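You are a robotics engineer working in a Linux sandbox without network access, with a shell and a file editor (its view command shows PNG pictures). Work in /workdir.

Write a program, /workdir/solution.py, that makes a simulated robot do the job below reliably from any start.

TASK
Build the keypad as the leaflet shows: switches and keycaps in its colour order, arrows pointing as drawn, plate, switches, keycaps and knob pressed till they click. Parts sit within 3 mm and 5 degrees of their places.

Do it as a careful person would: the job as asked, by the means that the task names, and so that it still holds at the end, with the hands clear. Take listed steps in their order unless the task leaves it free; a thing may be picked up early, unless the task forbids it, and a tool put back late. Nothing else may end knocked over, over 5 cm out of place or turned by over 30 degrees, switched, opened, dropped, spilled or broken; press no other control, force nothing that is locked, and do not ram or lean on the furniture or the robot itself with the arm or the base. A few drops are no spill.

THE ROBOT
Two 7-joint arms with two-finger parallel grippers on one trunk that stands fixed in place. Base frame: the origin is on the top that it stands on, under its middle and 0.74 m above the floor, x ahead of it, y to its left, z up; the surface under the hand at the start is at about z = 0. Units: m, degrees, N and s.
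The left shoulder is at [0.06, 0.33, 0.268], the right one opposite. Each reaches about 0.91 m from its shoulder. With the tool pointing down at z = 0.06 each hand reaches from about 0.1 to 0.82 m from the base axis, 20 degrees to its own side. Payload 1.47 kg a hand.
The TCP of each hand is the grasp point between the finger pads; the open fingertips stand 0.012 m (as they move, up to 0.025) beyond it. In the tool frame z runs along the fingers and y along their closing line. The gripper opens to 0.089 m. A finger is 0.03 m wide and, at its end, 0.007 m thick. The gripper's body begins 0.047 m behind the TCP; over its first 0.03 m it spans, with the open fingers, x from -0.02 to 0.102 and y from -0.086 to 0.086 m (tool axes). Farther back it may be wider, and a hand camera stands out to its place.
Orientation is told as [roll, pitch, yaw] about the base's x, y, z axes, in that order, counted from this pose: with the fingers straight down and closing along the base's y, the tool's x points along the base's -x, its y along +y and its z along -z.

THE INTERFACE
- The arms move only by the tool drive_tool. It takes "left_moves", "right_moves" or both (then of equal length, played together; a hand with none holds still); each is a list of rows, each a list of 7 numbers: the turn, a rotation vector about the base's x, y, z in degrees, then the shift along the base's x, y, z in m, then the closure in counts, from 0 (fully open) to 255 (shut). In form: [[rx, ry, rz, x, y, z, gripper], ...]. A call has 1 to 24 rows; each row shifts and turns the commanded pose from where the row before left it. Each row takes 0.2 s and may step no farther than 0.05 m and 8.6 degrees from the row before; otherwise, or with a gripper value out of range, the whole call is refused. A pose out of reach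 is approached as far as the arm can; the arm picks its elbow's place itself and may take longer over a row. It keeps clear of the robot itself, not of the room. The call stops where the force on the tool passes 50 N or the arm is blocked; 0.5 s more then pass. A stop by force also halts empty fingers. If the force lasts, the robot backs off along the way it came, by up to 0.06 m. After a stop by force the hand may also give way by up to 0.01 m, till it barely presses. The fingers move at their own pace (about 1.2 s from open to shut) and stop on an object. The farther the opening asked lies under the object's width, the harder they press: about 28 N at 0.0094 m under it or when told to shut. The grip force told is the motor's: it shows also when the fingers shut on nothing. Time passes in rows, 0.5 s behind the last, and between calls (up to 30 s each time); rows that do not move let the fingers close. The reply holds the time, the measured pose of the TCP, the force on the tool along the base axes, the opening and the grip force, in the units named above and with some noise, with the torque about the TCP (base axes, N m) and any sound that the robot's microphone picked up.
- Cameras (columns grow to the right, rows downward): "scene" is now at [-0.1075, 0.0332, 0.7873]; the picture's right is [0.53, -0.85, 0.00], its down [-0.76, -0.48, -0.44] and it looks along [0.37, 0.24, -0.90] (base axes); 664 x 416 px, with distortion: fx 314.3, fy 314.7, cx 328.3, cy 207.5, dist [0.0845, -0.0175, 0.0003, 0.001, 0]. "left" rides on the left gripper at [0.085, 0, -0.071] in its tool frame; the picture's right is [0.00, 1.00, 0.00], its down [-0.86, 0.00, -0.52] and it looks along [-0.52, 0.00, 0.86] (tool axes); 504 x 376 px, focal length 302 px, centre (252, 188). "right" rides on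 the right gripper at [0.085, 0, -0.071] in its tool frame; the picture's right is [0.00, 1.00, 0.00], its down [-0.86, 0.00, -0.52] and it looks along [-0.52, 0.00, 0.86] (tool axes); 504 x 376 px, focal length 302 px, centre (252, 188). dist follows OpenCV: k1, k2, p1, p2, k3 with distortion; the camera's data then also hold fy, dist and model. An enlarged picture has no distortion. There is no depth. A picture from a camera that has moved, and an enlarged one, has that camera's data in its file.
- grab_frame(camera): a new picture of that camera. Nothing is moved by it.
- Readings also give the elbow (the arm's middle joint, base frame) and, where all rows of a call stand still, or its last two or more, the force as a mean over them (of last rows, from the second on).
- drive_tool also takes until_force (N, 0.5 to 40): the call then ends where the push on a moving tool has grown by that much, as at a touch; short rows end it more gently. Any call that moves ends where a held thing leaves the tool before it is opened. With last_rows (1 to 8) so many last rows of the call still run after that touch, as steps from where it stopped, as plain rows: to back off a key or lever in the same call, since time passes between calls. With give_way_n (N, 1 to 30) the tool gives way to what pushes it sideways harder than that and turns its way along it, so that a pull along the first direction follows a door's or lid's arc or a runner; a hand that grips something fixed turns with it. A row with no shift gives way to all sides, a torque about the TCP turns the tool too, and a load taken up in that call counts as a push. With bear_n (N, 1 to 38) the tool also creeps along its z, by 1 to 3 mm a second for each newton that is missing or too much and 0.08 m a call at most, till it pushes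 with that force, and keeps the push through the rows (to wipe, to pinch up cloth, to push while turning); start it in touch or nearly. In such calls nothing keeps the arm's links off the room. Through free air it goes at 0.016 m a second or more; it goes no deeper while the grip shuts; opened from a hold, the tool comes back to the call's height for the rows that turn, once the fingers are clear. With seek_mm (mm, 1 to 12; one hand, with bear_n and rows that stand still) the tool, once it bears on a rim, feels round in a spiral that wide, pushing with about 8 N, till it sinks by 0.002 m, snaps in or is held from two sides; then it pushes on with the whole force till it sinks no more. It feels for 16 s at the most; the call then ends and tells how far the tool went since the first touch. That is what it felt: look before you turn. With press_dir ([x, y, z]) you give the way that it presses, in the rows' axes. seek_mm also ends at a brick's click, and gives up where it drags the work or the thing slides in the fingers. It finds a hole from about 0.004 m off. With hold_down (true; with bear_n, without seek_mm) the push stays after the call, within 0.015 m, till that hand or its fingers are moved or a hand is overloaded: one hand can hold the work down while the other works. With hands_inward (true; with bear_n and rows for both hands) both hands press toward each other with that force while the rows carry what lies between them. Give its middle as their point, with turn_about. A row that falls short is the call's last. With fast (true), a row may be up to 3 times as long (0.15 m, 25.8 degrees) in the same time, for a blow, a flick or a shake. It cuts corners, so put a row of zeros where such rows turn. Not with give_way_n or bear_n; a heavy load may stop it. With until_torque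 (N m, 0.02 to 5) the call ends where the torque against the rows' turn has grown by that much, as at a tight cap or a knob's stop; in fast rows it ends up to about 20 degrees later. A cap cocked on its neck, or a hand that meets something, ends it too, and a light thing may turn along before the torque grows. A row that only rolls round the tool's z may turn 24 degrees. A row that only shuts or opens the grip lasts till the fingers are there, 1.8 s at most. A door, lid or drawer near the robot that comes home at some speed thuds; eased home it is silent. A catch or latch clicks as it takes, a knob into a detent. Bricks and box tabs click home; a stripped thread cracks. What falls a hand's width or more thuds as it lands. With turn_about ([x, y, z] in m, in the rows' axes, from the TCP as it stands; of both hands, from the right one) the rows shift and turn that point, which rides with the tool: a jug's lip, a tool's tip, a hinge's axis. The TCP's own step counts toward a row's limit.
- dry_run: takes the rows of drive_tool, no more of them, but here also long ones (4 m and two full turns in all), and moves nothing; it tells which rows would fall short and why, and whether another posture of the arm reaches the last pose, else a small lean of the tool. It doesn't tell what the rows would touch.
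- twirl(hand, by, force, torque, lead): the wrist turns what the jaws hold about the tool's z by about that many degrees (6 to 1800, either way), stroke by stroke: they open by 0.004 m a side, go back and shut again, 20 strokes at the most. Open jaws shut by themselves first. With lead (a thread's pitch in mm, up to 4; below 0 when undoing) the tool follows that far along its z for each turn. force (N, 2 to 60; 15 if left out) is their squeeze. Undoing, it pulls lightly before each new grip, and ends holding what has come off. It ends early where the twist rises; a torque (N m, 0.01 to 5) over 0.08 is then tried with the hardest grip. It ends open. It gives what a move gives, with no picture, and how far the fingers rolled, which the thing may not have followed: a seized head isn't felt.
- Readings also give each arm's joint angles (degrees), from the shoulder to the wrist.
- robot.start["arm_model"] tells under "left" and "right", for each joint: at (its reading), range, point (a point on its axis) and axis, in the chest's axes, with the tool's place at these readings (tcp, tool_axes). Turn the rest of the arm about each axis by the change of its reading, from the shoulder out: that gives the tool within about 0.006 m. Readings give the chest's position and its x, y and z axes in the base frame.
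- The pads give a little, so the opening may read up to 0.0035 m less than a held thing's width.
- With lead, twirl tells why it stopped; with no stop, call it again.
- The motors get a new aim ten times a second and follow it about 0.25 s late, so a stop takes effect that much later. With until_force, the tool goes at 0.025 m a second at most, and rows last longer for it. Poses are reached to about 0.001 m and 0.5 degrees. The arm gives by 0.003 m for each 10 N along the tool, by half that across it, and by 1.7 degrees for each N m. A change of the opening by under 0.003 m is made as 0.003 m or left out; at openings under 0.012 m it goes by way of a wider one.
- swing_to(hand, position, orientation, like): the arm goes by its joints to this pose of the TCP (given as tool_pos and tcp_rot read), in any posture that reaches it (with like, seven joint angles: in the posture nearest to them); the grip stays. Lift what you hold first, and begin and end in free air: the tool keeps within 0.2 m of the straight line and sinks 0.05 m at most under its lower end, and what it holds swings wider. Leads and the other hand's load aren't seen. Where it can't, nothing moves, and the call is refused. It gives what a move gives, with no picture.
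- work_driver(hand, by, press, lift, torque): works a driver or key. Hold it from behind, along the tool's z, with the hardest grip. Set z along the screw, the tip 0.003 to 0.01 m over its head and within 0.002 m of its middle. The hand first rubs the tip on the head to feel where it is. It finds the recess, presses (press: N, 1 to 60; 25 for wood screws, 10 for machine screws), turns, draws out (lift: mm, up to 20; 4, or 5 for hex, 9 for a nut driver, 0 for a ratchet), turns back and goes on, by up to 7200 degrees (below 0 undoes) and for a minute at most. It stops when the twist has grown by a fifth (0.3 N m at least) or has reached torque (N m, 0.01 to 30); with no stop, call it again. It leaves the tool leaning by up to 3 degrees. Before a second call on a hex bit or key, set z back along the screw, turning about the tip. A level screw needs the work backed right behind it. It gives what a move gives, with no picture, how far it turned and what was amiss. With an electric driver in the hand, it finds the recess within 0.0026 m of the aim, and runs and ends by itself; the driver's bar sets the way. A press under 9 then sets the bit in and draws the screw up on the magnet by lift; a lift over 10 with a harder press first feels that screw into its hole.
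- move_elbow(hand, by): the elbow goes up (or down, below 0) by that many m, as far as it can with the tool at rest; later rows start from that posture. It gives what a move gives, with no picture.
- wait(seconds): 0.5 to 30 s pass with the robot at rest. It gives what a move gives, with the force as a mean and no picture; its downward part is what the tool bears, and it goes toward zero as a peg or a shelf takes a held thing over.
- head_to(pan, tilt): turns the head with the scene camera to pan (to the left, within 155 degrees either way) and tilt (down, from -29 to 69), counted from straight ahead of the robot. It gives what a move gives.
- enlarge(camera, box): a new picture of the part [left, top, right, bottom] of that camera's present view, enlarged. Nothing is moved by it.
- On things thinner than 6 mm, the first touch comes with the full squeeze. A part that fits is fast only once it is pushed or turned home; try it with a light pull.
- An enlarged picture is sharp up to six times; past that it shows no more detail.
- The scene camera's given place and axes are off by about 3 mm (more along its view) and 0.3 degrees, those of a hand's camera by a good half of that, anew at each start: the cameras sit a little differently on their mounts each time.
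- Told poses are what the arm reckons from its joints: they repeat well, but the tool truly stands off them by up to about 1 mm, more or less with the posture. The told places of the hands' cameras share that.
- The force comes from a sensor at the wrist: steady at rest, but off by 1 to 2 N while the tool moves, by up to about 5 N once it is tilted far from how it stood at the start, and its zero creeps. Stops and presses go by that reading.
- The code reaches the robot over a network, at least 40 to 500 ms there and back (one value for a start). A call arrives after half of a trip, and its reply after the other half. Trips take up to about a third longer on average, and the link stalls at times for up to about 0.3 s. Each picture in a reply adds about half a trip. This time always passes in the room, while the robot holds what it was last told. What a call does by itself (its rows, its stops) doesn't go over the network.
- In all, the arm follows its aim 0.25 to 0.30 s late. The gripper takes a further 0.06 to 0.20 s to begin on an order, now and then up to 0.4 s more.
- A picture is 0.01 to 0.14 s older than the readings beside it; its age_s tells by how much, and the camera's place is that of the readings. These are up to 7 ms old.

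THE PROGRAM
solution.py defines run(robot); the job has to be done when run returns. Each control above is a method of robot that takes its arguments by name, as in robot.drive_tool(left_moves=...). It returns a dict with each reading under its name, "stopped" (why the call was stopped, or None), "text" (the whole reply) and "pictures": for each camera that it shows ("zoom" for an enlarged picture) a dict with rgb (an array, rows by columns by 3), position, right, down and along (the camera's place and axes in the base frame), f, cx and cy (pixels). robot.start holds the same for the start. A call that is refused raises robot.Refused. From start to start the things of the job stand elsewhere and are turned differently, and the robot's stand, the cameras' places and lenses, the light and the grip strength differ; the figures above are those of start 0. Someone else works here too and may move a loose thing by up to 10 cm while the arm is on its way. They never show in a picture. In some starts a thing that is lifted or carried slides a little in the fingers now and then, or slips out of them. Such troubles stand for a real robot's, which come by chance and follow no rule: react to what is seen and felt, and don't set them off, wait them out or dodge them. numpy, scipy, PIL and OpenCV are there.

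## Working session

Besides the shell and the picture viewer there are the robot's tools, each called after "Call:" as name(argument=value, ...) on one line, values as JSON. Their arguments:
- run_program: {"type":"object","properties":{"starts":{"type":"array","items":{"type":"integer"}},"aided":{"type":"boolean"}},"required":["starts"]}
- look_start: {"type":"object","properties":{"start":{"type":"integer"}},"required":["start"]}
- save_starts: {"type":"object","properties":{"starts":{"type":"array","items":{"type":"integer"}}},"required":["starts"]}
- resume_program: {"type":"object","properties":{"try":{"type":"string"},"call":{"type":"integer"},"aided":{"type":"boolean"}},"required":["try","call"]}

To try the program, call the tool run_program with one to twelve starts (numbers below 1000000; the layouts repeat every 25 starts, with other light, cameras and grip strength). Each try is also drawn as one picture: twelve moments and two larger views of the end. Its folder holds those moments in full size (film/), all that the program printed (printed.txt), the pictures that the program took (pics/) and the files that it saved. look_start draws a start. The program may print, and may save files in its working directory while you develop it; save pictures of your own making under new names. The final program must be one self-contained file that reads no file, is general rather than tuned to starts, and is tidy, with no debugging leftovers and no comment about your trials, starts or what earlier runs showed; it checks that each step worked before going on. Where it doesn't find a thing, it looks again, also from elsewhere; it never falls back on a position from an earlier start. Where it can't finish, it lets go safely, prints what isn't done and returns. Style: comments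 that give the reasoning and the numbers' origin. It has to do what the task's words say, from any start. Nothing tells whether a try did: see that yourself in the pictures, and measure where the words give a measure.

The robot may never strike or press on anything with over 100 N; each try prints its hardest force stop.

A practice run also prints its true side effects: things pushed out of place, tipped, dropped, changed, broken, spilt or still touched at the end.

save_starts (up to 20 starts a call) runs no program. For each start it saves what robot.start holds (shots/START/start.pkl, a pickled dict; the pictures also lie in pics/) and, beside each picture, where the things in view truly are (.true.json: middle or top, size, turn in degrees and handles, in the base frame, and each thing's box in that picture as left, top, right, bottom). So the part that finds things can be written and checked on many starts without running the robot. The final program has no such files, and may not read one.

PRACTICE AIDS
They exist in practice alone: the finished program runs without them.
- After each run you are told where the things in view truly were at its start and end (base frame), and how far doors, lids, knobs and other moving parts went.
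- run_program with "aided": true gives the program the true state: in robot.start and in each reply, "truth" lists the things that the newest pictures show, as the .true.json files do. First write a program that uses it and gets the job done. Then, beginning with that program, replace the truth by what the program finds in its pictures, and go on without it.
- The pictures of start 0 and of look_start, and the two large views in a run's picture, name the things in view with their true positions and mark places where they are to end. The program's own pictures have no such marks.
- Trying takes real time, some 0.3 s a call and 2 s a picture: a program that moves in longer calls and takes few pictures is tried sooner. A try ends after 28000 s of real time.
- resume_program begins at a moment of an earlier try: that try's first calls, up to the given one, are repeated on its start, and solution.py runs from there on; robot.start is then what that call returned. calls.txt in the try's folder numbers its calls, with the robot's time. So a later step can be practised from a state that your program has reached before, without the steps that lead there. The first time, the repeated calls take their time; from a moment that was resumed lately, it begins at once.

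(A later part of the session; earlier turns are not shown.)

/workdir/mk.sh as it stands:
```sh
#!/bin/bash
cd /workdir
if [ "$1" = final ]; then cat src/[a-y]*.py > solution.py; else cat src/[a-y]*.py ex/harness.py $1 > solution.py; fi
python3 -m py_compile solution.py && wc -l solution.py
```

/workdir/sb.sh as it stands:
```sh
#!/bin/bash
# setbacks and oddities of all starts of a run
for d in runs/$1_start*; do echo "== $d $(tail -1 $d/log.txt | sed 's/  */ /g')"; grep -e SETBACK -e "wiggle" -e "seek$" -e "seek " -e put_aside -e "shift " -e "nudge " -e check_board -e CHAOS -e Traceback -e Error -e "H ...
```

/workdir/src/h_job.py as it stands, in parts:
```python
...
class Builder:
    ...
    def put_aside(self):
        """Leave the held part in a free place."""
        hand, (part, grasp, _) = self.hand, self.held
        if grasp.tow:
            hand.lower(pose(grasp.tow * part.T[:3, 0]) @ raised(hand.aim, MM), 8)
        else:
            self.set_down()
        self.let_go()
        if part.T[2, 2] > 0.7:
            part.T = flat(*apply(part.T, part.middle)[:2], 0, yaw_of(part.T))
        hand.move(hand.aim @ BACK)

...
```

```bash
cd /workdir && awk '{n=substr($0,2,4)+0; if (n>=37 && n<=110) print}' runs/052_start34/log.txt | grep -v -e DRY -e straighten -e "-> None" | sed 's/  */ /g' | cut -c1-150
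```

```text
[ 37 54] see purple keycap (524.9,352.0,-0.7 y-40.4 t0.3) q=0.88 OK (524.6,352.0,0.0 y-40.4 t0.0)
[ 37 54] shift case
[ 37 54] take case
[ 42 69] see case (150.5,262.2,0.0 y88.5 t0.1) q=0.90 OK (150.5,262.3,0.0 y88.5 t0.0)
[ 44 71] grasp G(fine=False askew=0 c=19.1 (-55.0,0.0,28.3 y0.0 t161.0)) world (149.1,207.3,28.3 y88.5 t161.0) j [58.0, -33.4, 10.4, 173.5, -2.7, 56.7
[ 46 77] gripped 49.9
[ 46 77] -> True 
[ 46 77] TOW -0.04
[ 46 77] put_aside
[ 50 85] -> False 
[ 50 85] attempt board
[ 50 85] shift case
[ 50 85] take case
[ 54 87] see case (148.2,221.7,-0.3 y88.3 t0.1) q=0.90 OK (148.2,221.3,0.0 y88.3 t0.0)
[ 56 89] grasp G(fine=False askew=0 c=18.1 (-51.3,0.0,26.8 y0.0 t170.0)) world (146.6,170.1,26.8 y88.3 t170.0) j [59.8, -36.6, 9.3, 175.5, 1.8, 49.7, 
[ 58 95] gripped 49.9
[ 58 95] -> True 
[ 58 95] TOW -0.04
[ 58 95] put_aside
[ 59 96] stopped: stopped in row 2 (left hand): the force on the tool changed by as much [0.1465, 0.1696, 0.027] [-0.6, -0.4, -0.3]
[ 61 99] -> False 
[ 61 99] attempt board
[ 61 99] shift case
[ 61 99] take case
[ 65 101] see case (148.0,221.0,-0.2 y88.3 t0.1) q=0.89 OK (147.9,220.8,0.0 y88.3 t0.0)
[ 67 103] grasp G(fine=False askew=0 c=9.5 (-7.0,0.0,28.3 y0.0 t161.0)) world (147.7,213.8,28.3 y88.3 t161.0) j [57.3, -35.8, 11.3, 174.7, -1.9, 57.7,
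[ 69 109] gripped 49.9
[ 70 111] -> True 
[ 70 111] put_aside
[ 71 111] in hand case q=0.88 tool-nominal deg [-0.2 -0. -0. ] mm [-0.45 0.08 -0.58] freez=-0.15 op=49.9
[ 74 118] stopped: stopped in row 20 (left hand): the force on the tool changed by as muc [0.2183, 0.09, 0.029] [0.0, 0.0, -6.3]
[ 76 120] -> False 
[ 76 120] attempt board
[ 76 120] orient
[ 80 124] see case (218.3,95.4,-0.0 y88.2 t0.0) q=0.84 OK (218.3,95.4,0.0 y88.2 t0.0)
[ 86 131] see case (218.7,94.5,-0.2 y88.1 t0.0) q=0.77 OK (218.5,94.5,0.0 y88.1 t0.0)
[ 87 131] take board [2]
[ 91 134] see board (196.6,-145.7,9.8 y28.4 t9.4) q=0.87 OK (196.6,-145.7,9.8 y28.4 t9.4)
[ 93 136] grasp G(fine=True askew=0 c=0.0 (32.0,0.0,29.8 y0.0 t180.0)) world (224.0,-135.5,42.3 y134.9 t170.6) j [80.4, 22.4, -8.5, 111.1, -1.1, 55.5,
[ 95 141] gripped 9.2
[ 96 143] -> True 
[ 96 143] insert
[ 99 146] see case (217.9,94.5,-0.0 y88.1 t0.0) q=0.96 OK (217.9,94.5,0.0 y88.1 t0.0)
[ 100 146] in hand board q=0.79 tool-nominal deg [ 0.6 1.4 -0.7] mm [-0.46 0.41 0.54] freez=0.89 op=9.2
[ 101 147] part in seat frame (0.4,0.9,9.6 y0.1 t0.4) [0. 0.2 0. ]
[ 102 147] keypad moved [ 0. -0.53] 0.08
[ 104 150] stopped: stopped in row 7 (left hand): the force on the tool changed by as much [0.2195, 0.1263, 0.0409] [-0.6, 0.7, 1.7]
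[ 104 150] part in seat frame (0.2,-0.4,-1.0 y0.0 t0.2) [-0.6 0.7 1.7]
[ 104 150] part in seat frame (0.2,-0.4,-1.0 y0.0 t0.2) [-0.6 0.7 1.7]
[ 104 150] part in seat frame (0.1,-0.1,-1.0 y0.0 t0.2) [-0.6 0.7 1.7]
[ 109 153] see case (218.4,95.6,0.0 y88.1 t0.0) q=0.95 OK (218.4,95.6,0.0 y88.1 t0.0)
[ 110 153] seated True board (-0.8,-0.2,0.0 y0.1 t0.0) q=0.91
[ 110 153] -> True 
```

```bash
cd /workdir && sed -i 's/hand.lower(pose(grasp.tow \* part.T\[:3, 0\]) @ raised(hand.aim, MM), 8)/hand.lower(pose(grasp.tow * part.T[:3, 0]) @ raised(hand.aim, MM), 16)/' src/h_job.py && grep -n "grasp.tow \* part" src/h_job.py && ./mk.sh
```

```text
488:            hand.lower(pose(grasp.tow * part.T[:3, 0]) @ raised(hand.aim, MM), 16)
2041 solution.py
```

Call:
run_program(starts=[54,55,56,57,58,59,60,61])

```text
start 54: the program ran to its end; ended at 653 s after 463 calls; force stops 0; side effects: none; picture: runs/053_start54/film.png
truly, at the start (base frame, m): keypad case middle [0.311, 0.211, 0.01], turned 51.0 degrees; keypad board middle [0.151, -0.026, 0.015], turned -162.0 degrees; switch plate middle [0.286, 0.036, 0.017], turned -96.0 degrees; red key switch middle [0.103, 0.238, 0.008], turned 94.0 degrees; blue key switch middle [0.406, 0.254, 0.008], turned 127.0 degrees; brown key switch middle [0.198, 0.266, 0.008], turned -129.0 degrees; green keycap middle [0.303, 0.511, 0.006], turned 175.0 degrees; orange keycap middle [0.408, 0.488, 0.006], turned 25.0 degrees; purple keycap middle [0.301, 0.38, 0.012], turned 91.0 degrees; teal keycap middle [0.366, 0.328, 0.012], turned -63.0 degrees; volume knob middle [0.199, 0.186, 0.008], turned 11.0 degrees; phone case pack middle [0.748, 0.016, 0.248], turned -90.0 degrees; leaflet middle [0.543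, 0.234, 0.133], turned -92.0 degrees; earphone pack middle [0.738, -0.137, 0.248], turned -90.0 degrees; holder pack middle [0.75, 0.016, 0.488], turned -90.0 degrees; plate holder middle [0.286, 0.036, 0.007], turned -96.0 degrees
truly, at the end (base frame, m): keypad case middle [0.307, 0.214, 0.01], turned 50.0 degrees; keypad board middle [0.307, 0.214, 0.022], turned 50.0 degrees; switch plate middle [0.307, 0.214, 0.019], turned 50.0 degrees; blue key switch middle [0.29, 0.194, 0.024], turned 50.0 degrees; brown key switch middle [0.302, 0.209, 0.024], turned -40.0 degrees; green keycap middle [0.278, 0.18, 0.033], turned 50.0 degrees; orange keycap middle [0.29, 0.194, 0.033], turned 140.0 degrees; purple keycap middle [0.302, 0.209, 0.033], turned 50.0 degrees; teal keycap middle [0.315, 0.223, 0.033], turned 50.0 degrees; volume knob middle [0.332, 0.244, 0.03], turned 42.0 degrees; leaflet middle [0.543, 0.234, 0.133], turned -92.0 degrees; switch holder middle [0.27, 0.387, 0.003], turned -90.0 degrees; plate holder middle [0.286, 0.036, 0.007], turned -96.0 degrees; clear dome middle [0.345, -0.453, 0.026], turned -90.0 degrees; camera parts holder middle [0.28, -0.495, 0.003], turned -90.0 degrees; leaflet middle [0.549, -0.35, 0.133], turned -90.0 degrees

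start 55: the program ran to its end; ended at 992 s after 600 calls; force stops 0; side effects: none; picture: runs/053_start55/film.png
truly, at the start (base frame, m): keypad case middle [0.298, 0.159, 0.01], turned 1.0 degrees; keypad board middle [0.15, -0.001, 0.019], turned -64.0 degrees; switch plate middle [0.261, -0.026, 0.017], turned -83.0 degrees; red key switch middle [0.325, 0.224, 0.014], turned 169.0 degrees; blue key switch middle [0.419, 0.21, 0.008], turned 121.0 degrees; brown key switch middle [0.284, 0.278, 0.014], turned -179.0 degrees; yellow key switch middle [0.204, 0.101, 0.008], turned -56.0 degrees; green keycap middle [0.059, 0.243, 0.006], turned 120.0 degrees; orange keycap middle [0.197, 0.17, 0.006], turned 134.0 degrees; purple keycap middle [0.387, 0.102, 0.006], turned 172.0 degrees; volume knob middle [0.442, -0.125, 0.008], turned -58.0 degrees; leaflet middle [0.55, 0.124, 0.133], turned -90.0 degrees; phone case pack middle [0.748, -0.084, 0.248], turned -90.0 degrees; holder pack middle [0.75, -0.084, 0.488], turned -90.0 degrees; plate holder middle [0.261, -0.026, 0.007], turned -83.0 degrees; earphone pack middle [0.737, -0.237, 0.248], turned -90.0 degrees
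truly, at the end (base frame, m): keypad case middle [0.299, 0.159, 0.01], turned 1.0 degrees; switch plate middle [0.299, 0.159, 0.019], turned 1.0 degrees; red key switch middle [0.254, 0.158, 0.024], turned 1.0 degrees; yellow key switch middle [0.311, 0.159, 0.024], turned -89.0 degrees; green keycap middle [0.254, 0.158, 0.033], turned 1.0 degrees; orange keycap middle [0.273, 0.159, 0.033], turned -89.0 degrees; purple keycap middle [0.292, 0.159, 0.033], turned 1.0 degrees; teal keycap middle [0.311, 0.159, 0.033], turned 0.0 degrees; volume knob middle [0.338, 0.16, 0.03], turned -70.0 degrees; leaflet middle [0.55, 0.124, 0.133], turned -90.0 degrees; switch holder middle [0.27, 0.287, 0.003], turned -90.0 degrees; plate holder middle [0.261, -0.026, 0.007], turned -83.0 degrees; clear dome middle [0.345, -0.553, 0.026], turned -90.0 degrees; camera parts holder middle [0.28, -0.595, 0.003], turned -90.0 degrees; leaflet middle [0.549, -0.45, 0.133], turned -90.0 degrees; new lens middle [0.2, -0.28, 0.012], turned -90.0 degrees

start 56: the program ran to its end; ended at 729 s after 493 calls; force stops 0; side effects: none; picture: runs/053_start56/film.png
truly, at the start (base frame, m): keypad case middle [0.307, 0.144, 0.01], turned 26.0 degrees; keypad board middle [0.193, 0.291, 0.016], turned -91.0 degrees; switch plate middle [0.22, -0.01, 0.017], turned -90.0 degrees; red key switch middle [0.315, 0.238, 0.008], turned 158.0 degrees; yellow key switch middle [0.071, 0.159, 0.008], turned -42.0 degrees; green keycap middle [0.238, 0.285, 0.012], turned 13.0 degrees; purple keycap middle [0.202, 0.187, 0.006], turned 0.0 degrees; teal keycap middle [0.117, 0.233, 0.006], turned -111.0 degrees; volume knob middle [0.093, 0.102, 0.008], turned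 -86.0 degrees; leaflet middle [0.5, 0.187, 0.133], turned -88.0 degrees; phone case pack middle [0.698, -0.033, 0.248], turned -90.0 degrees; card reader pack middle [0.695, 0.12, 0.488], turned -90.0 degrees; holder pack middle [0.7, -0.033, 0.488], turned -90.0 degrees; switch holder middle [0.268, 0.348, 0.003], turned -93.0 degrees; earphone pack middle [0.688, -0.187, 0.248], turned -90.0 degrees; plate holder middle [0.22, -0.01, 0.007], turned -90.0 degrees
truly, at the end (base frame, m): keypad case middle [0.307, 0.144, 0.01], turned 26.0 degrees; keypad board middle [0.307, 0.144, 0.022], turned 26.0 degrees; switch plate middle [0.307, 0.144, 0.019], turned 26.0 degrees; red key switch middle [0.267, 0.124, 0.024], turned -64.0 degrees; green keycap middle [0.267, 0.124, 0.033], turned 26.0 degrees; orange keycap middle [0.284, 0.133, 0.033], turned -154.0 degrees; purple keycap middle [0.301, 0.141, 0.033], turned 26.0 degrees; teal keycap middle [0.318, 0.149, 0.033], turned 26.0 degrees; volume knob middle [0.342, 0.162, 0.03], turned 132.0 degrees; leaflet middle [0.5, 0.187, 0.133], turned -88.0 degrees; switch holder middle [0.268, 0.348, 0.003], turned -93.0 degrees; plate holder middle [0.22, -0.01, 0.007], turned -90.0 degrees; clear dome middle [0.295, -0.503, 0.026], turned -90.0 degrees; leaflet middle [0.499, -0.4, 0.133], turned -90.0 degrees; camera parts holder middle [0.23, -0.545, 0.003], turned -90.0 degrees; scrap tray middle [0.26, -0.19, 0.013], turned -90.0 degrees

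start 57: the program ran to its end; ended at 766 s after 478 calls; force stops 0; side effects: none; picture: runs/053_start57/film.png
truly, at the start (base frame, m): keypad case middle [0.29, 0.225, 0.01], turned -85.0 degrees; keypad board middle [0.218, -0.041, 0.015], turned 92.0 degrees; switch plate middle [0.308, 0.042, 0.017], turned -97.0 degrees; red key switch middle [0.352, 0.231, 0.008], turned 94.0 degrees; blue key switch middle [0.396, 0.259, 0.008], turned 69.0 degrees; yellow key switch middle [0.211, 0.267, 0.008], turned -152.0 degrees; green keycap middle [0.128, 0.252, 0.006], turned -30.0 degrees; purple keycap middle [0.105, 0.09, 0.006], turned 162.0 degrees; teal keycap middle [0.402, 0.194, 0.006], turned 91.0 degrees; volume knob middle [0.146, 0.116, 0.008], turned 115.0 degrees; phone case pack middle [0.748, 0.017, 0.248], turned -90.0 degrees; leaflet middle [0.54, 0.226, 0.133], turned -90.0 degrees; holder pack middle [0.75, 0.017, 0.488], turned -90.0 degrees; earphone pack middle [0.738, -0.137, 0.248], turned -90.0 degrees; switch holder middle [0.26, 0.411, 0.003], turned -76.0 degrees; plate holder middle [0.308, 0.042, 0.007], turned -97.0 degrees
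truly, at the end (base frame, m): keypad case middle [0.287, 0.223, 0.01], turned -88.0 degrees; switch plate middle [0.287, 0.223, 0.019], turned -88.0 degrees; green keycap middle [0.285, 0.268, 0.033], turned -88.0 degrees; orange keycap middle [0.285, 0.249, 0.033], turned 92.0 degrees; purple keycap middle [0.286, 0.23, 0.033], turned -88.0 degrees; teal keycap middle [0.287, 0.211, 0.033], turned -88.0 degrees; volume knob middle [0.288, 0.183, 0.03], turned 176.0 degrees; plate holder middle [0.308, 0.042, 0.007], turned -97.0 degrees; leaflet middle [0.54, 0.226, 0.133], turned -90.0 degrees; switch holder middle [0.26, 0.411, 0.003], turned -76.0 degrees; clear dome middle [0.345, -0.453, 0.026], turned -90.0 degrees; camera parts holder middle [0.28, -0.495, 0.003], turned -90.0 degrees; scrap tray middle [0.31, -0.14, 0.013], turned -90.0 degrees; leaflet middle [0.549, -0.35, 0.133], turned -90.0 degrees; new lens middle [0.2, -0.18, 0.012], turned -90.0 degrees

start 58: the program ran to its end; ended at 714 s after 484 calls; force stops 0; side effects: none; picture: runs/053_start58/film.png
truly, at the start (base frame, m): keypad case middle [0.359, 0.181, 0.01], turned -159.0 degrees; keypad board middle [0.238, 0.153, 0.01], turned -67.0 degrees; switch plate middle [0.328, 0.018, 0.017], turned -87.0 degrees; red key switch middle [0.185, -0.02, 0.008], turned 98.0 degrees; blue key switch middle [0.337, 0.437, 0.014], turned -159.0 degrees; green keycap middle [0.122, 0.256, 0.006], turned -96.0 degrees; orange keycap middle [0.412, 0.304, 0.01], turned 21.0 degrees; purple keycap middle [0.2, 0.241, 0.006], turned -95.0 degrees; teal keycap middle [0.404, 0.375, 0.012], turned -106.0 degrees; volume knob middle [0.172, 0.06, 0.008], turned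 -92.0 degrees; leaflet middle [0.567, 0.134, 0.133], turned -90.0 degrees; plate holder middle [0.328, 0.018, 0.007], turned -87.0 degrees; switch holder middle [0.301, 0.375, 0.003], turned -93.0 degrees; phone case pack middle [0.798, -0.034, 0.248], turned -90.0 degrees; scrap tray middle [0.36, -0.19, 0.013], turned -90.0 degrees; holder pack middle [0.8, -0.034, 0.488], turned -90.0 degrees
truly, at the end (base frame, m): keypad case middle [0.359, 0.185, 0.01], turned -161.0 degrees; keypad board middle [0.359, 0.186, 0.022], turned -161.0 degrees; switch plate middle [0.359, 0.185, 0.019], turned -161.0 degrees; red key switch middle [0.401, 0.2, 0.024], turned -71.0 degrees; green keycap middle [0.401, 0.2, 0.033], turned -161.0 degrees; orange keycap middle [0.383, 0.194, 0.033], turned 19.0 degrees; purple keycap middle [0.365, 0.187, 0.033], turned -161.0 degrees; teal keycap middle [0.347, 0.181, 0.033], turned -161.0 degrees; volume knob middle [0.321, 0.173, 0.03], turned 119.0 degrees; plate holder middle [0.328, 0.018, 0.007], turned -87.0 degrees; leaflet middle [0.567, 0.134, 0.133], turned -90.0 degrees; switch holder middle [0.301, 0.375, 0.003], turned -93.0 degrees; clear dome middle [0.395, -0.503, 0.026], turned -90.0 degrees; camera parts holder middle [0.33, -0.545, 0.003], turned -90.0 degrees; leaflet middle [0.599, -0.4, 0.133], turned -90.0 degrees; scrap tray middle [0.36, -0.19, 0.013], turned -90.0 degrees

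start 59: the program ran to its end; ended at 818 s after 524 calls; force stops 0; side effects: none; picture: runs/053_start59/film.png
truly, at the start (base frame, m): keypad case middle [0.15, 0.261, 0.01], turned 89.0 degrees; keypad board middle [0.196, -0.148, 0.02], turned 28.0 degrees; switch plate middle [0.299, -0.101, 0.017], turned -97.0 degrees; red key switch middle [0.095, 0.099, 0.008], turned -120.0 degrees; blue key switch middle [0.268, 0.36, 0.008], turned -170.0 degrees; brown key switch middle [0.32, 0.264, 0.014], turned -65.0 degrees; yellow key switch middle [0.431, 0.077, 0.008], turned 64.0 degrees; green keycap middle [0.136, -0.052, 0.006], turned -161.0 degrees; orange keycap middle [0.373, 0.019, 0.006], turned 86.0 degrees; purple keycap middle [0.526, 0.352, 0.006], turned -40.0 degrees; teal keycap middle [0.382, 0.12, 0.006], turned -166.0 degrees; volume knob middle [0.14, 0.061, 0.008], turned 72.0 degrees; leaflet middle [0.596, 0.106, 0.133], turned -91.0 degrees; switch holder middle [0.318, 0.239, 0.003], turned -91.0 degrees; plate holder middle [0.299, -0.101, 0.007], turned -97.0 degrees
truly, at the end (base frame, m): keypad case middle [0.22, 0.094, 0.01], turned 89.0 degrees; keypad board middle [0.219, 0.094, 0.022], turned 89.0 degrees; switch plate middle [0.22, 0.094, 0.019], turned 89.0 degrees; blue key switch middle [0.219, 0.068, 0.024], turned -1.0 degrees; brown key switch middle [0.22, 0.087, 0.024], turned -1.0 degrees; yellow key switch middle [0.22, 0.106, 0.024], turned -1.0 degrees; green keycap middle [0.219, 0.049, 0.033], turned 89.0 degrees; orange keycap middle [0.219, 0.068, 0.033], turned -91.0 degrees; purple keycap middle [0.22, 0.087, 0.033], turned 89.0 degrees; teal keycap middle [0.22,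 0.106, 0.033], turned 89.0 degrees; volume knob middle [0.22, 0.134, 0.03], turned 97.0 degrees; switch holder middle [0.318, 0.239, 0.003], turned -91.0 degrees; plate holder middle [0.299, -0.101, 0.007], turned -97.0 degrees; clear dome middle [0.395, -0.603, 0.026], turned -90.0 degrees; camera parts holder middle [0.33, -0.645, 0.003], turned -90.0 degrees; new lens middle [0.25, -0.33, 0.012], turned -90.0 degrees

start 60: the program ran to its end; ended at 750 s after 543 calls; force stops 0; side effects: none; picture: runs/053_start60/film.png
truly, at the start (base frame, m): keypad case middle [0.403, 0.169, 0.01], turned 179.0 degrees; keypad board middle [0.137, 0.205, 0.01], turned 17.0 degrees; switch plate middle [0.302, -0.031, 0.017], turned -90.0 degrees; red key switch middle [0.274, 0.13, 0.008], turned 57.0 degrees; blue key switch middle [0.145, 0.056, 0.008], turned -15.0 degrees; brown key switch middle [0.426, 0.337, 0.014], turned -155.0 degrees; yellow key switch middle [0.292, 0.181, 0.008], turned -38.0 degrees; green keycap middle [0.464, 0.273, 0.006], turned -2.0 degrees; orange keycap middle [0.431, 0.105, 0.006], turned 71.0 degrees; purple keycap middle [0.195, 0.264, 0.006], turned 162.0 degrees; teal keycap middle [0.15, 0.295, 0.006], turned -134.0 degrees; volume knob middle [0.297, 0.225, 0.008], turned 51.0 degrees; leaflet middle [0.593, 0.115, 0.133], turned -92.0 degrees; plate holder middle [0.302, -0.031, 0.007], turned -90.0 degrees; switch holder middle [0.32, 0.337, 0.003], turned -90.0 degrees; scrap tray middle [0.36, -0.19, 0.013], turned -90.0 degrees
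truly, at the end (base frame, m): keypad case middle [0.391, 0.194, 0.01], turned 169.0 degrees; keypad board middle [0.39, 0.194, 0.022], turned 169.0 degrees; switch plate middle [0.391, 0.194, 0.019], turned 169.0 degrees; red key switch middle [0.435, 0.186, 0.024], turned 79.0 degrees; blue key switch middle [0.416, 0.19, 0.024], turned 79.0 degrees; yellow key switch middle [0.379, 0.197, 0.024], turned -11.0 degrees; green keycap middle [0.435, 0.186, 0.033], turned 169.0 degrees; orange keycap middle [0.416, 0.19, 0.033], turned 170.0 degrees; purple keycap middle [0.397, 0.193, 0.033], turned 169.0 degrees; teal keycap middle [0.379, 0.197, 0.033], turned 169.0 degrees; volume knob middle [0.351, 0.201, 0.03], turned 75.0 degrees; switch holder middle [0.32, 0.337, 0.003], turned -90.0 degrees; leaflet middle [0.593, 0.115, 0.133], turned -92.0 degrees; plate holder middle [0.302, -0.031, 0.007], turned -90.0 degrees; clear dome middle [0.395, -0.503, 0.026], turned -90.0 degrees; camera parts holder middle [0.33, -0.545, 0.003], turned -90.0 degrees

start 61: the program ran to its end; ended at 652 s after 459 calls; force stops 0; side effects: none; picture: runs/053_start61/film.png
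truly, at the start (base frame, m): keypad case middle [0.323, 0.154, 0.01], turned -170.0 degrees; keypad board middle [0.195, 0.035, 0.013], turned -89.0 degrees; switch plate middle [0.321, -0.023, 0.017], turned -89.0 degrees; red key switch middle [0.469, 0.409, 0.008], turned -147.0 degrees; blue key switch middle [0.373, 0.247, 0.008], turned 162.0 degrees; brown key switch middle [0.228, 0.215, 0.008], turned 153.0 degrees; yellow key switch middle [0.139, 0.137, 0.008], turned 24.0 degrees; orange keycap middle [0.441, 0.163, 0.006], turned 76.0 degrees; purple keycap middle [0.161, 0.261, 0.006], turned -63.0 degrees; teal keycap middle [0.33, 0.305, 0.012], turned 28.0 degrees; volume knob middle [0.328, 0.233, 0.008], turned 93.0 degrees; leaflet middle [0.585, 0.099, 0.133], turned -89.0 degrees; phone case pack middle [0.798, -0.033, 0.248], turned -90.0 degrees; plate holder middle [0.321, -0.023, 0.007], turned -89.0 degrees; switch holder middle [0.32, 0.337, 0.003], turned -90.0 degrees; earphone pack middle [0.788, -0.187, 0.248], turned -90.0 degrees
truly, at the end (base frame, m): keypad case middle [0.324, 0.153, 0.01], turned -170.0 degrees; keypad board middle [0.323, 0.154, 0.022], turned -170.0 degrees; switch plate middle [0.324, 0.153, 0.019], turned -170.0 degrees; blue key switch middle [0.35, 0.158, 0.024], turned 100.0 degrees; brown key switch middle [0.331, 0.155, 0.024], turned 10.0 degrees; yellow key switch middle [0.312, 0.151, 0.024], turned -170.0 degrees; green keycap middle [0.368, 0.161, 0.033], turned -170.0 degrees; orange keycap middle [0.35, 0.158, 0.033], turned 10.0 degrees; purple keycap middle [0.331, 0.155, 0.033], turned -170.0 degrees; teal keycap middle [0.312, 0.151, 0.033], turned -170.0 degrees; volume knob middle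 [0.284, 0.147, 0.03], turned 41.0 degrees; plate holder middle [0.321, -0.023, 0.007], turned -89.0 degrees; switch holder middle [0.32, 0.338, 0.003], turned -90.0 degrees; leaflet middle [0.585, 0.099, 0.133], turned -89.0 degrees; clear dome middle [0.395, -0.503, 0.026], turned -90.0 degrees; camera parts holder middle [0.33, -0.545, 0.003], turned -90.0 degrees
```

```bash
cd /workdir; ./sb.sh 053; for d in runs/053_start*; do echo $(grep -c "HEARD snap" $d/log.txt) $(head -3 $d/printed.txt); done
```

```text
== runs/053_start54 [ 463 653] END real 841 pics 94
90 wiggle 0.400;91 seek;118 put_aside;199 put_aside;248 put_aside;271 wiggle 1.500;
== runs/053_start55 [ 600 992] END real 1179 pics 118
65 ! board has moved;91 put_aside;176 wiggle 1.500;279  the held thing left the tool; the comman [0.2899, 0.1411, 0.0878];279 ! arm was stopped on its way;305 put_aside;324 put_aside;350 wiggle 1.500;379 put_aside;500 put_aside;521 ! teal keycap has slid in the fingers;523 put_aside;
== runs/053_start56 [ 493 729] END real 891 pics 102
63 put_aside;146 wiggle 1.500;183 wiggle 1.500;248 put_aside;332 put_aside;415 put_aside;
== runs/053_start57 [ 478 766] END real 940 pics 100
93 wiggle 0.400;94 seek;196 wiggle 1.500;197 seek;224 put_aside;227  the held thing left the tool; the comman [0.355, 0.277, 0.0735] [;227 ! arm was stopped on its way;286 put_aside;335 put_aside;
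== runs/053_start58 [ 484 713] END real 897 pics 95
87 wiggle 0.400;88 seek;125 wiggle 1.500;219 put_aside;244 wiggle 1.500;289 put_aside;375 put_aside;463 wiggle 1.500;
== runs/053_start59 [ 524 818] END real 973 pics 103
37 shift case;56 put_aside;114 wiggle 0.400;218  the held thing left the tool; the comman [0.2939, 0.1818, 0.0854];218 ! arm was stopped on its way;353  the held thing left the tool; the comman [0.2727, 0.0493, 0.0881];353 ! arm was stopped on its way;414 put_aside;
== runs/053_start60 [ 543 750] END real 940 pics 116
62 put_aside;68 shift case;84 ! case has moved;100 shift case;109 put_aside;203 wiggle 1.500;263 wiggle 1.500;300 wiggle 1.500;327 put_aside;414 put_aside;469 put_aside;
== runs/053_start61 [ 459 652] END real 805 pics 94
128 wiggle 1.500;164 wiggle 1.500;238 wiggle 1.500;264 put_aside;346 put_aside;
10
10
10
10
10
10
10
10
```

```bash
cd /workdir && ls && cat mk.sh && wc -l src/*.py
```

```text
__pycache__
bd.pkl
bp.py
cal1.py
cal2.py
cal3.py
cal4.py
cal5.py
cal6.py
cal7.py
cal8.py
dev.py
ds.py
ex
fing.pkl
good_026_dev.py
good_036_dev.py
ins.py
kv.py
kv2.py
lg.sh
mk.sh
mont.py
pics
rs.py
runs
sb.sh
sheet.py
shots
show.py
sil.py
solution.py
src
src_037
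src_042
src_046
src_047
st.py
start0
t1.py
t10.py
t11.py
t12.py
t13.py
t14.py
t15.py
t2.py
t20.py
t21.py
t22.py
t23.py
t24.py
t25.py
t26.py
t27.py
t3.py
t30.py
t31.py
t32.py
t33.py
t4.py
t5.py
t6.py
t7.py
t8.py
t9.py
v
v.png
v2.png
#!/bin/bash
cd /workdir
if [ "$1" = final ]; then cat src/[a-y]*.py > solution.py; else cat src/[a-y]*.py ex/harness.py $1 > solution.py; fi
python3 -m py_compile solution.py && wc -l solution.py
    11 src/a_head.py
   216 src/b_geom.py
   102 src/c_parts.py
    70 src/d_fit.py
   218 src/e_hand.py
   296 src/f_sight.py
   177 src/g_room.py
   824 src/h_job.py
  1914 total
```

```bash
cd /workdir && cat src/a_head.py src/b_geom.py src/c_parts.py
```

```text
import math
import re
from collections import namedtuple
from itertools import chain, islice, product, tee, zip_longest

import cv2
import numpy as np
from scipy import ndimage
from scipy.spatial.transform import Rotation

MM = 0.001


# ---------------------------------------------------------------------------
# Rigid poses (4 x 4 matrices) and pictures
# ---------------------------------------------------------------------------

def pose(position=(0, 0, 0), rotation=None):
    T = np.eye(4)
    T[:3, 3] = position
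    if rotation is not None:
        T[:3, :3] = rotation
    return T


def turn(vector):
    """Rotation matrix of a rotation vector in degrees."""
    return cv2.Rodrigues(np.radians(np.asarray(vector, float)))[0]


def flat(x, y, z, yaw):
    return pose((x, y, z), turn((0, 0, yaw)))


def inverse(T):
    return pose(-T[:3, :3].T @ T[:3, 3], T[:3, :3].T)


def apply(T, points):
    return np.asarray(points, float) @ T[:3, :3].T + T[:3, 3]


def yaw_of(T):
    return math.degrees(math.atan2(T[1, 0] - T[0, 1], T[0, 0] + T[1, 1]))


def tilt_of(T):
    """Angle between the z axis of T and the vertical, up or down."""
    return math.degrees(math.acos(min(1.0, abs(T[2, 2]))))


def rotation_between(A, B):
    """Rotation vector (degrees, outer frame) that takes the axes of A to those of B."""
    return Rotation.from_matrix(B[:3, :3] @ A[:3, :3].T).as_rotvec(degrees=True)


def is_near(A, B, millimetres, degrees, any_yaw=False):
    angles = rotation_between(A, B)[:2 if any_yaw else 3]
    return np.linalg.norm(A[:3, 3] - B[:3, 3]) < millimetres * MM and np.linalg.norm(angles) < degrees


def wrap(angle, period=360.0):
    return (angle + period / 2) % period - period / 2


def camera_pose(picture):
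    axes = np.array([picture["right"], picture["down"], picture["along"]], float).T
    u, _, vt = np.linalg.svd(axes)
    return pose(picture["position"], u @ vt)


class View:
    """A picture without distortion and the pose of its camera."""

    def __init__(self, picture, camera=None):
        self.rgb = np.ascontiguousarray(picture["rgb"])
        self.T = camera_pose(picture) if camera is None else camera
        self.eye = self.T[:3, 3]
        self.f = float(picture["f"])
        # The principal point is told from the picture's corner, array indices count from a pixel's middle.
        self.centre = np.array([picture["cx"], picture["cy"]], float) - 0.5
        self.size = np.array(self.rgb.shape[1::-1])
        self.blockers = []
        self._smooth = {}

    def project(self, points):
        d = (np.asarray(points, float) - self.eye) @ self.T[:3, :3]
        return d[..., :2] / np.maximum(d[..., 2:], 1e-4) * self.f + self.centre

    def rays(self, pixels):
        xy = (np.asarray(pixels, float) - self.centre) / self.f
        return np.concatenate([xy, np.ones_like(xy[..., :1])], -1) @ self.T[:3, :3].T

    def on_plane(self, pixels, z):
        d = self.rays(pixels)
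        return self.eye + d * (z - self.eye[2]) / np.minimum(d[..., 2:], -1e-4)

    def scale(self, point):
        """Pixels per metre at a point."""
        return self.f / max(1e-3, (np.asarray(point) - self.eye) @ self.T[:3, 2])

    def inside(self, pixels, margin=0):
        return np.all((pixels >= margin) & (pixels <= self.size - 1 - margin), -1)

    def reduced(self, factor):
        """The same view with a whole number of pixels merged into one."""
        width, height = self.size // factor
        rgb = cv2.resize(self.rgb[:height * factor, :width * factor], (width, height), interpolation=cv2.INTER_AREA)
        cx, cy = (self.centre + 0.5) / factor
        view = View(dict(rgb=rgb, f=self.f / factor, cx=cx, cy=cy), self.T)
        view.blockers = self.blockers
        return view

    def colours(self, points):
        """The colours at which points (rows x columns x 3) appear, and which of them are in plain sight."""
        pixels = self.project(points).astype(np.float32)
        clear = np.ones(self.rgb.shape[:2], np.uint8)
        for solid, _ in self.blockers:
            cv2.fillConvexPoly(clear, cv2.convexHull(self.project(solid.corners).astype(np.int32)), 0)
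        clear = cv2.erode(clear, np.ones((5, 5), np.uint8))
        return cv2.remap(self.smooth(0.7), pixels, None, cv2.INTER_LINEAR), cv2.remap(clear, pixels, None, cv2.INTER_NEAREST) > 0

    def smooth(self, sigma):
        if sigma not in self._smooth:
            self._smooth[sigma] = cv2.GaussianBlur(self.rgb.astype(np.float32), (0, 0), sigma)
        return self._smooth[sigma]


# ---------------------------------------------------------------------------
# Shapes: convex solids that hide things, and edges that are looked for
# ---------------------------------------------------------------------------

def rect(width, depth, z, x=0.0, y=0.0):
    """Corners (anticlockwise, m) of a level rectangle given in mm."""
    return np.array([[x + i * width / 2, y + j * depth / 2, z] for i, j in ((1, -1), (1, 1), (-1, 1), (-1, -1))]) * MM


def ring(diameter, z, x=0.0, y=0.0, sides=24):
    a = np.arange(sides) * 2 * np.pi / sides
    return np.stack([x + diameter / 2 * np.cos(a), y + diameter / 2 * np.sin(a), np.full(sides, z)], 1) * MM


class Solid:
    """The convex body between two like polygons."""

    def __init__(self, low, high):
        self.low, self.high = low, high
        self.corners = np.vstack([low, high])
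        sides = np.cross(np.roll(low, -1, 0) - low, high - low)
        top = np.cross(high[1] - high[0], high[2] - high[1])
        normals = np.vstack([sides, top, -top])
        self.normals = normals / np.linalg.norm(normals, axis=1, keepdims=True)
        self.offsets = np.sum(self.normals * np.vstack([low, high[0], low[0]]), 1)

    def moved(self, T):
        return Solid(apply(T, self.low), apply(T, self.high))

    def hides(self, eye, points, margin=0.0):
        """Which points lie behind the solid, grown by margin, as seen from eye."""
        room = self.offsets + margin - self.normals @ eye
        speed = (points - eye) @ self.normals.T
        t = room / np.where(np.abs(speed) < 1e-12, 1e-12, speed)
        enter = np.where(speed < 0, t, -np.inf).max(1)
        leave = np.where(speed >= 0, t, np.inf).min(1)
        return (enter < leave) & (enter < 1) & (leave > 0)


class Shape:
    """A part as solids and edges. An edge with a side is expected brighter (+1) or darker (-1) on its left."""

    def __init__(self):
        self.solids, self.rounds, self.edges = [], [], []

    def line(self, a, b, weight=1.0, side=0):
        self.edges.append(np.r_[a, b, weight, side])
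        return self

    def loop(self, corners, weight=1.0, side=0):
        for a, b in zip(corners, np.roll(corners, -1, 0)):
            self.line(a, b, weight, side)
        return self

    def body(self, low, high, foot=1.0, top=1.0, upright=1.0):
        """Add a solid; the three weights tell how far its lower, upper and upright edges are trusted."""
        solid = Solid(low, high)
        self.solids.append(solid)
        if foot:
            self.loop(low, foot)
        if top:
            self.loop(high, top)
        if upright and len(low) > 8:
            self.rounds.append((solid, upright))
        elif upright:
            for a, b in zip(low, high):
                self.line(a, b, upright)
        return self

    def add(self, other, T, weight=1.0):
        """Mount another shape at pose T; with weight 0 it only hides things."""
        self.solids += [s.moved(T) for s in other.solids]
        if weight:
            self.rounds += [(s.moved(T), w * weight) for s, w in other.rounds]
            self.edges += [np.r_[apply(T, e[:3]), apply(T, e[3:6]), e[6] * weight, e[7]] for e in other.edges]
        return self

    def corners(self):
        return np.vstack([s.corners for s in self.solids])

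    def samples(self, eye, spacing):
        """Points on the edges that can be seen from eye, with their directions, weights and sides."""
        edges = list(self.edges)
        for solid, weight in self.rounds:
            front = solid.normals[:-2] @ eye > solid.offsets[:-2]
            edges += [np.r_[solid.low[i], solid.high[i], weight, 0] for i in np.flatnonzero(front != np.roll(front, 1))]
        edges = np.array(edges)
        along = edges[:, 3:6] - edges[:, :3]
        length = np.linalg.norm(along, axis=1)
        count = np.maximum(1, np.round(length / spacing)).astype(int)
        index = np.repeat(np.arange(len(edges)), count)
        share = (np.arange(len(index)) - np.repeat(np.cumsum(count) - count, count) + 0.5) / count[index]
        points = edges[index, :3] + along[index] * share[:, None]
        seen = np.ones(len(points), bool)
        for solid in self.solids:
            seen &= ~solid.hides(eye, points, -0.02 * MM)
        index = index[seen]
        weight = edges[index, 6] * np.minimum(1, length[index] / count[index] / spacing)
        return points[seen], along[index] / length[index, None], weight, edges[index, 7]


# ---------------------------------------------------------------------------
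# The parts of the kit. Sizes are in mm as measured in close views; each part's
# origin is the middle of its underside, and x runs along the row to the knob.
# ---------------------------------------------------------------------------

KEY_X = (-45.0, -26.0, -7.0, 12.0)
KNOB_X = 40.0
PIN_X = 60.5
CASE_TOP = 15.0


def case_shape():
    shape = Shape().body(rect(132.2, 50, 1.2), rect(132.2, 50, 10.4), foot=0.5, top=0.3, upright=0.3)
    shape.body(rect(129.6, 49.7, 10.4), rect(129.6, 49.7, CASE_TOP), foot=0, upright=0.3)
    shape.loop(rect(113.4, 33.5, CASE_TOP), 1, -1)
    for x in (-PIN_X, PIN_X):
        shape.body(ring(3.9, CASE_TOP, x), ring(3.9, 18.6, x), top=0)
        shape.body(ring(3.9, 18.6, x), ring(1.9, 20.3, x), foot=0)
    return shape


def board_shape():
    shape = Shape().body(rect(110, 30, 0), rect(110, 30, 1.6), foot=0.5, upright=0)
    for x in KEY_X:
        shape.body(rect(10.8, 5.7, 1.6, x), rect(10.8, 5.7, 3.5, x), upright=0)
    shape.body(rect(12, 12, 1.6, KNOB_X), rect(12, 12, 3.5, KNOB_X), foot=0, upright=0)
    shape.body(ring(9, 3.5, KNOB_X), ring(9, 10, KNOB_X))
    shape.body(ring(6, 10, KNOB_X), ring(6, 19, KNOB_X))
    return shape.body(ring(6, 19, KNOB_X), ring(2.7, 20.5, KNOB_X), foot=0)


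def plate_shape():
    shape = Shape().body(rect(130, 50.1, 0), rect(130, 50.1, 5), foot=0.5)
    for x in KEY_X:
        shape.loop(rect(14.07, 14.07, 5, x), 1, -1)
    for x, diameter in ((KNOB_X, 10.2), (-PIN_X, 4.3), (PIN_X, 4.3)):
        shape.loop(ring(diameter, 5, x), 1, -1)
    return shape


def switch_shape():
    shape = Shape().body(rect(12.2, 12.2, 0), rect(13.8, 13.8, 1.2), foot=0.5, top=0, upright=0)
    shape.body(rect(13.8, 13.8, 1.2), rect(13.8, 13.8, 5), top=0)
    shape.body(rect(15.5, 15.5, 5), rect(15.5, 15.5, 6), top=0)
    shape.body(rect(14.5, 14.5, 6), rect(13.8, 13.8, 11.55), foot=0)
    shape.body(rect(4.04, 4.04, 11.55), rect(4.04, 4.04, 14.1), top=0.3)
    return shape.body(rect(4.04, 4.04, 14.1), rect(2.65, 2.65, 15.1), foot=0)


def cap_shape(arrow):
    """A keycap with a white arrow at that angle from its x axis, or with a white square if arrow is None."""
    shape = Shape().body(rect(17.95, 17.95, 0), rect(18.15, 18.15, 3.4), top=0.5)
    shape.body(rect(18.15, 18.15, 3.4), rect(14.8, 14.8, 11), foot=0)
    shape.loop(rect(6.4, 6.4, 0), 1, 1)  # the socket, seen from below
    if arrow is None:
        return shape.loop(rect(6.4, 6.4, 11.25), 1.5, 1)
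    triangle = np.array([[3.74, 0, 11.25], [-3.68, 4.32, 11.25], [-3.68, -4.32, 11.25]]) * MM
    return shape.loop(triangle @ turn((0, 0, arrow)).T, 1.5, 1)


def knob_shape():
    """A twelve-sided skirt, with flats across x and y, under a round top."""
    shape = Shape().body(*(ring(20, z, sides=12) @ turn((0, 0, 15)).T for z in (0, 10)), top=0)
    shape.loop(ring(7, 0), 2)  # the bore, seen from below
    shape.body(ring(19.3, 10), ring(19.3, 14.7), foot=0, top=0)
    return shape.body(ring(19.3, 14.7), ring(18.8, 15.1), foot=0.3, upright=0)


class Part:
    """A piece of the kit. It looks the same after a turn by symmetry degrees; T is its pose once it has been seen."""

    def __init__(self, name, kind, colour, shape, symmetry, x=0.0):
        self.name, self.kind, self.colour, self.shape, self.symmetry, self.x = name, kind, colour, shape, symmetry, x
        self.size = np.ptp(shape.corners(), axis=0)
        self.middle = np.array([0, 0, self.size[2] / 2])
        self.small = self.size[0] < 0.03
        self.T = None
        self.lost = None  # where it was when it was last missed

    def place(self, T=None):
        """The level pose of its middle when it lies at T, or as it was last seen."""
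        T = self.T if T is None else T
        return flat(*apply(T, self.middle), yaw_of(T))

    def lies_at(self, place, distance):
        return np.linalg.norm((self.place() - place)[:2, 3]) < distance

    def lose(self, T=None):
        self.T, self.lost = None, (self.T if T is None else T)[:2, 3]


def kit():
    """The parts in the order of the leaflet's steps; colours and arrows are listed from the label's end to the knob's."""
    parts = [Part("case", "case", None, case_shape(), 180), Part("board", "board", None, board_shape(), 360),
             Part("plate", "plate", None, plate_shape(), 360)]
    for x, colour in zip(KEY_X, ("red", "blue", "brown", "yellow")):
        parts.append(Part(colour + " switch", "switch", colour, switch_shape(), 90, x))
    for x, colour, arrow in zip(KEY_X, ("green", "orange", "purple", "teal"), (0, None, -90, 90)):
        parts.append(Part(colour + " keycap", "cap", colour, cap_shape(arrow), 90 if arrow is None else 360, x))
    return parts + [Part("knob", "knob", "gold", knob_shape(), 30, KNOB_X)]
```

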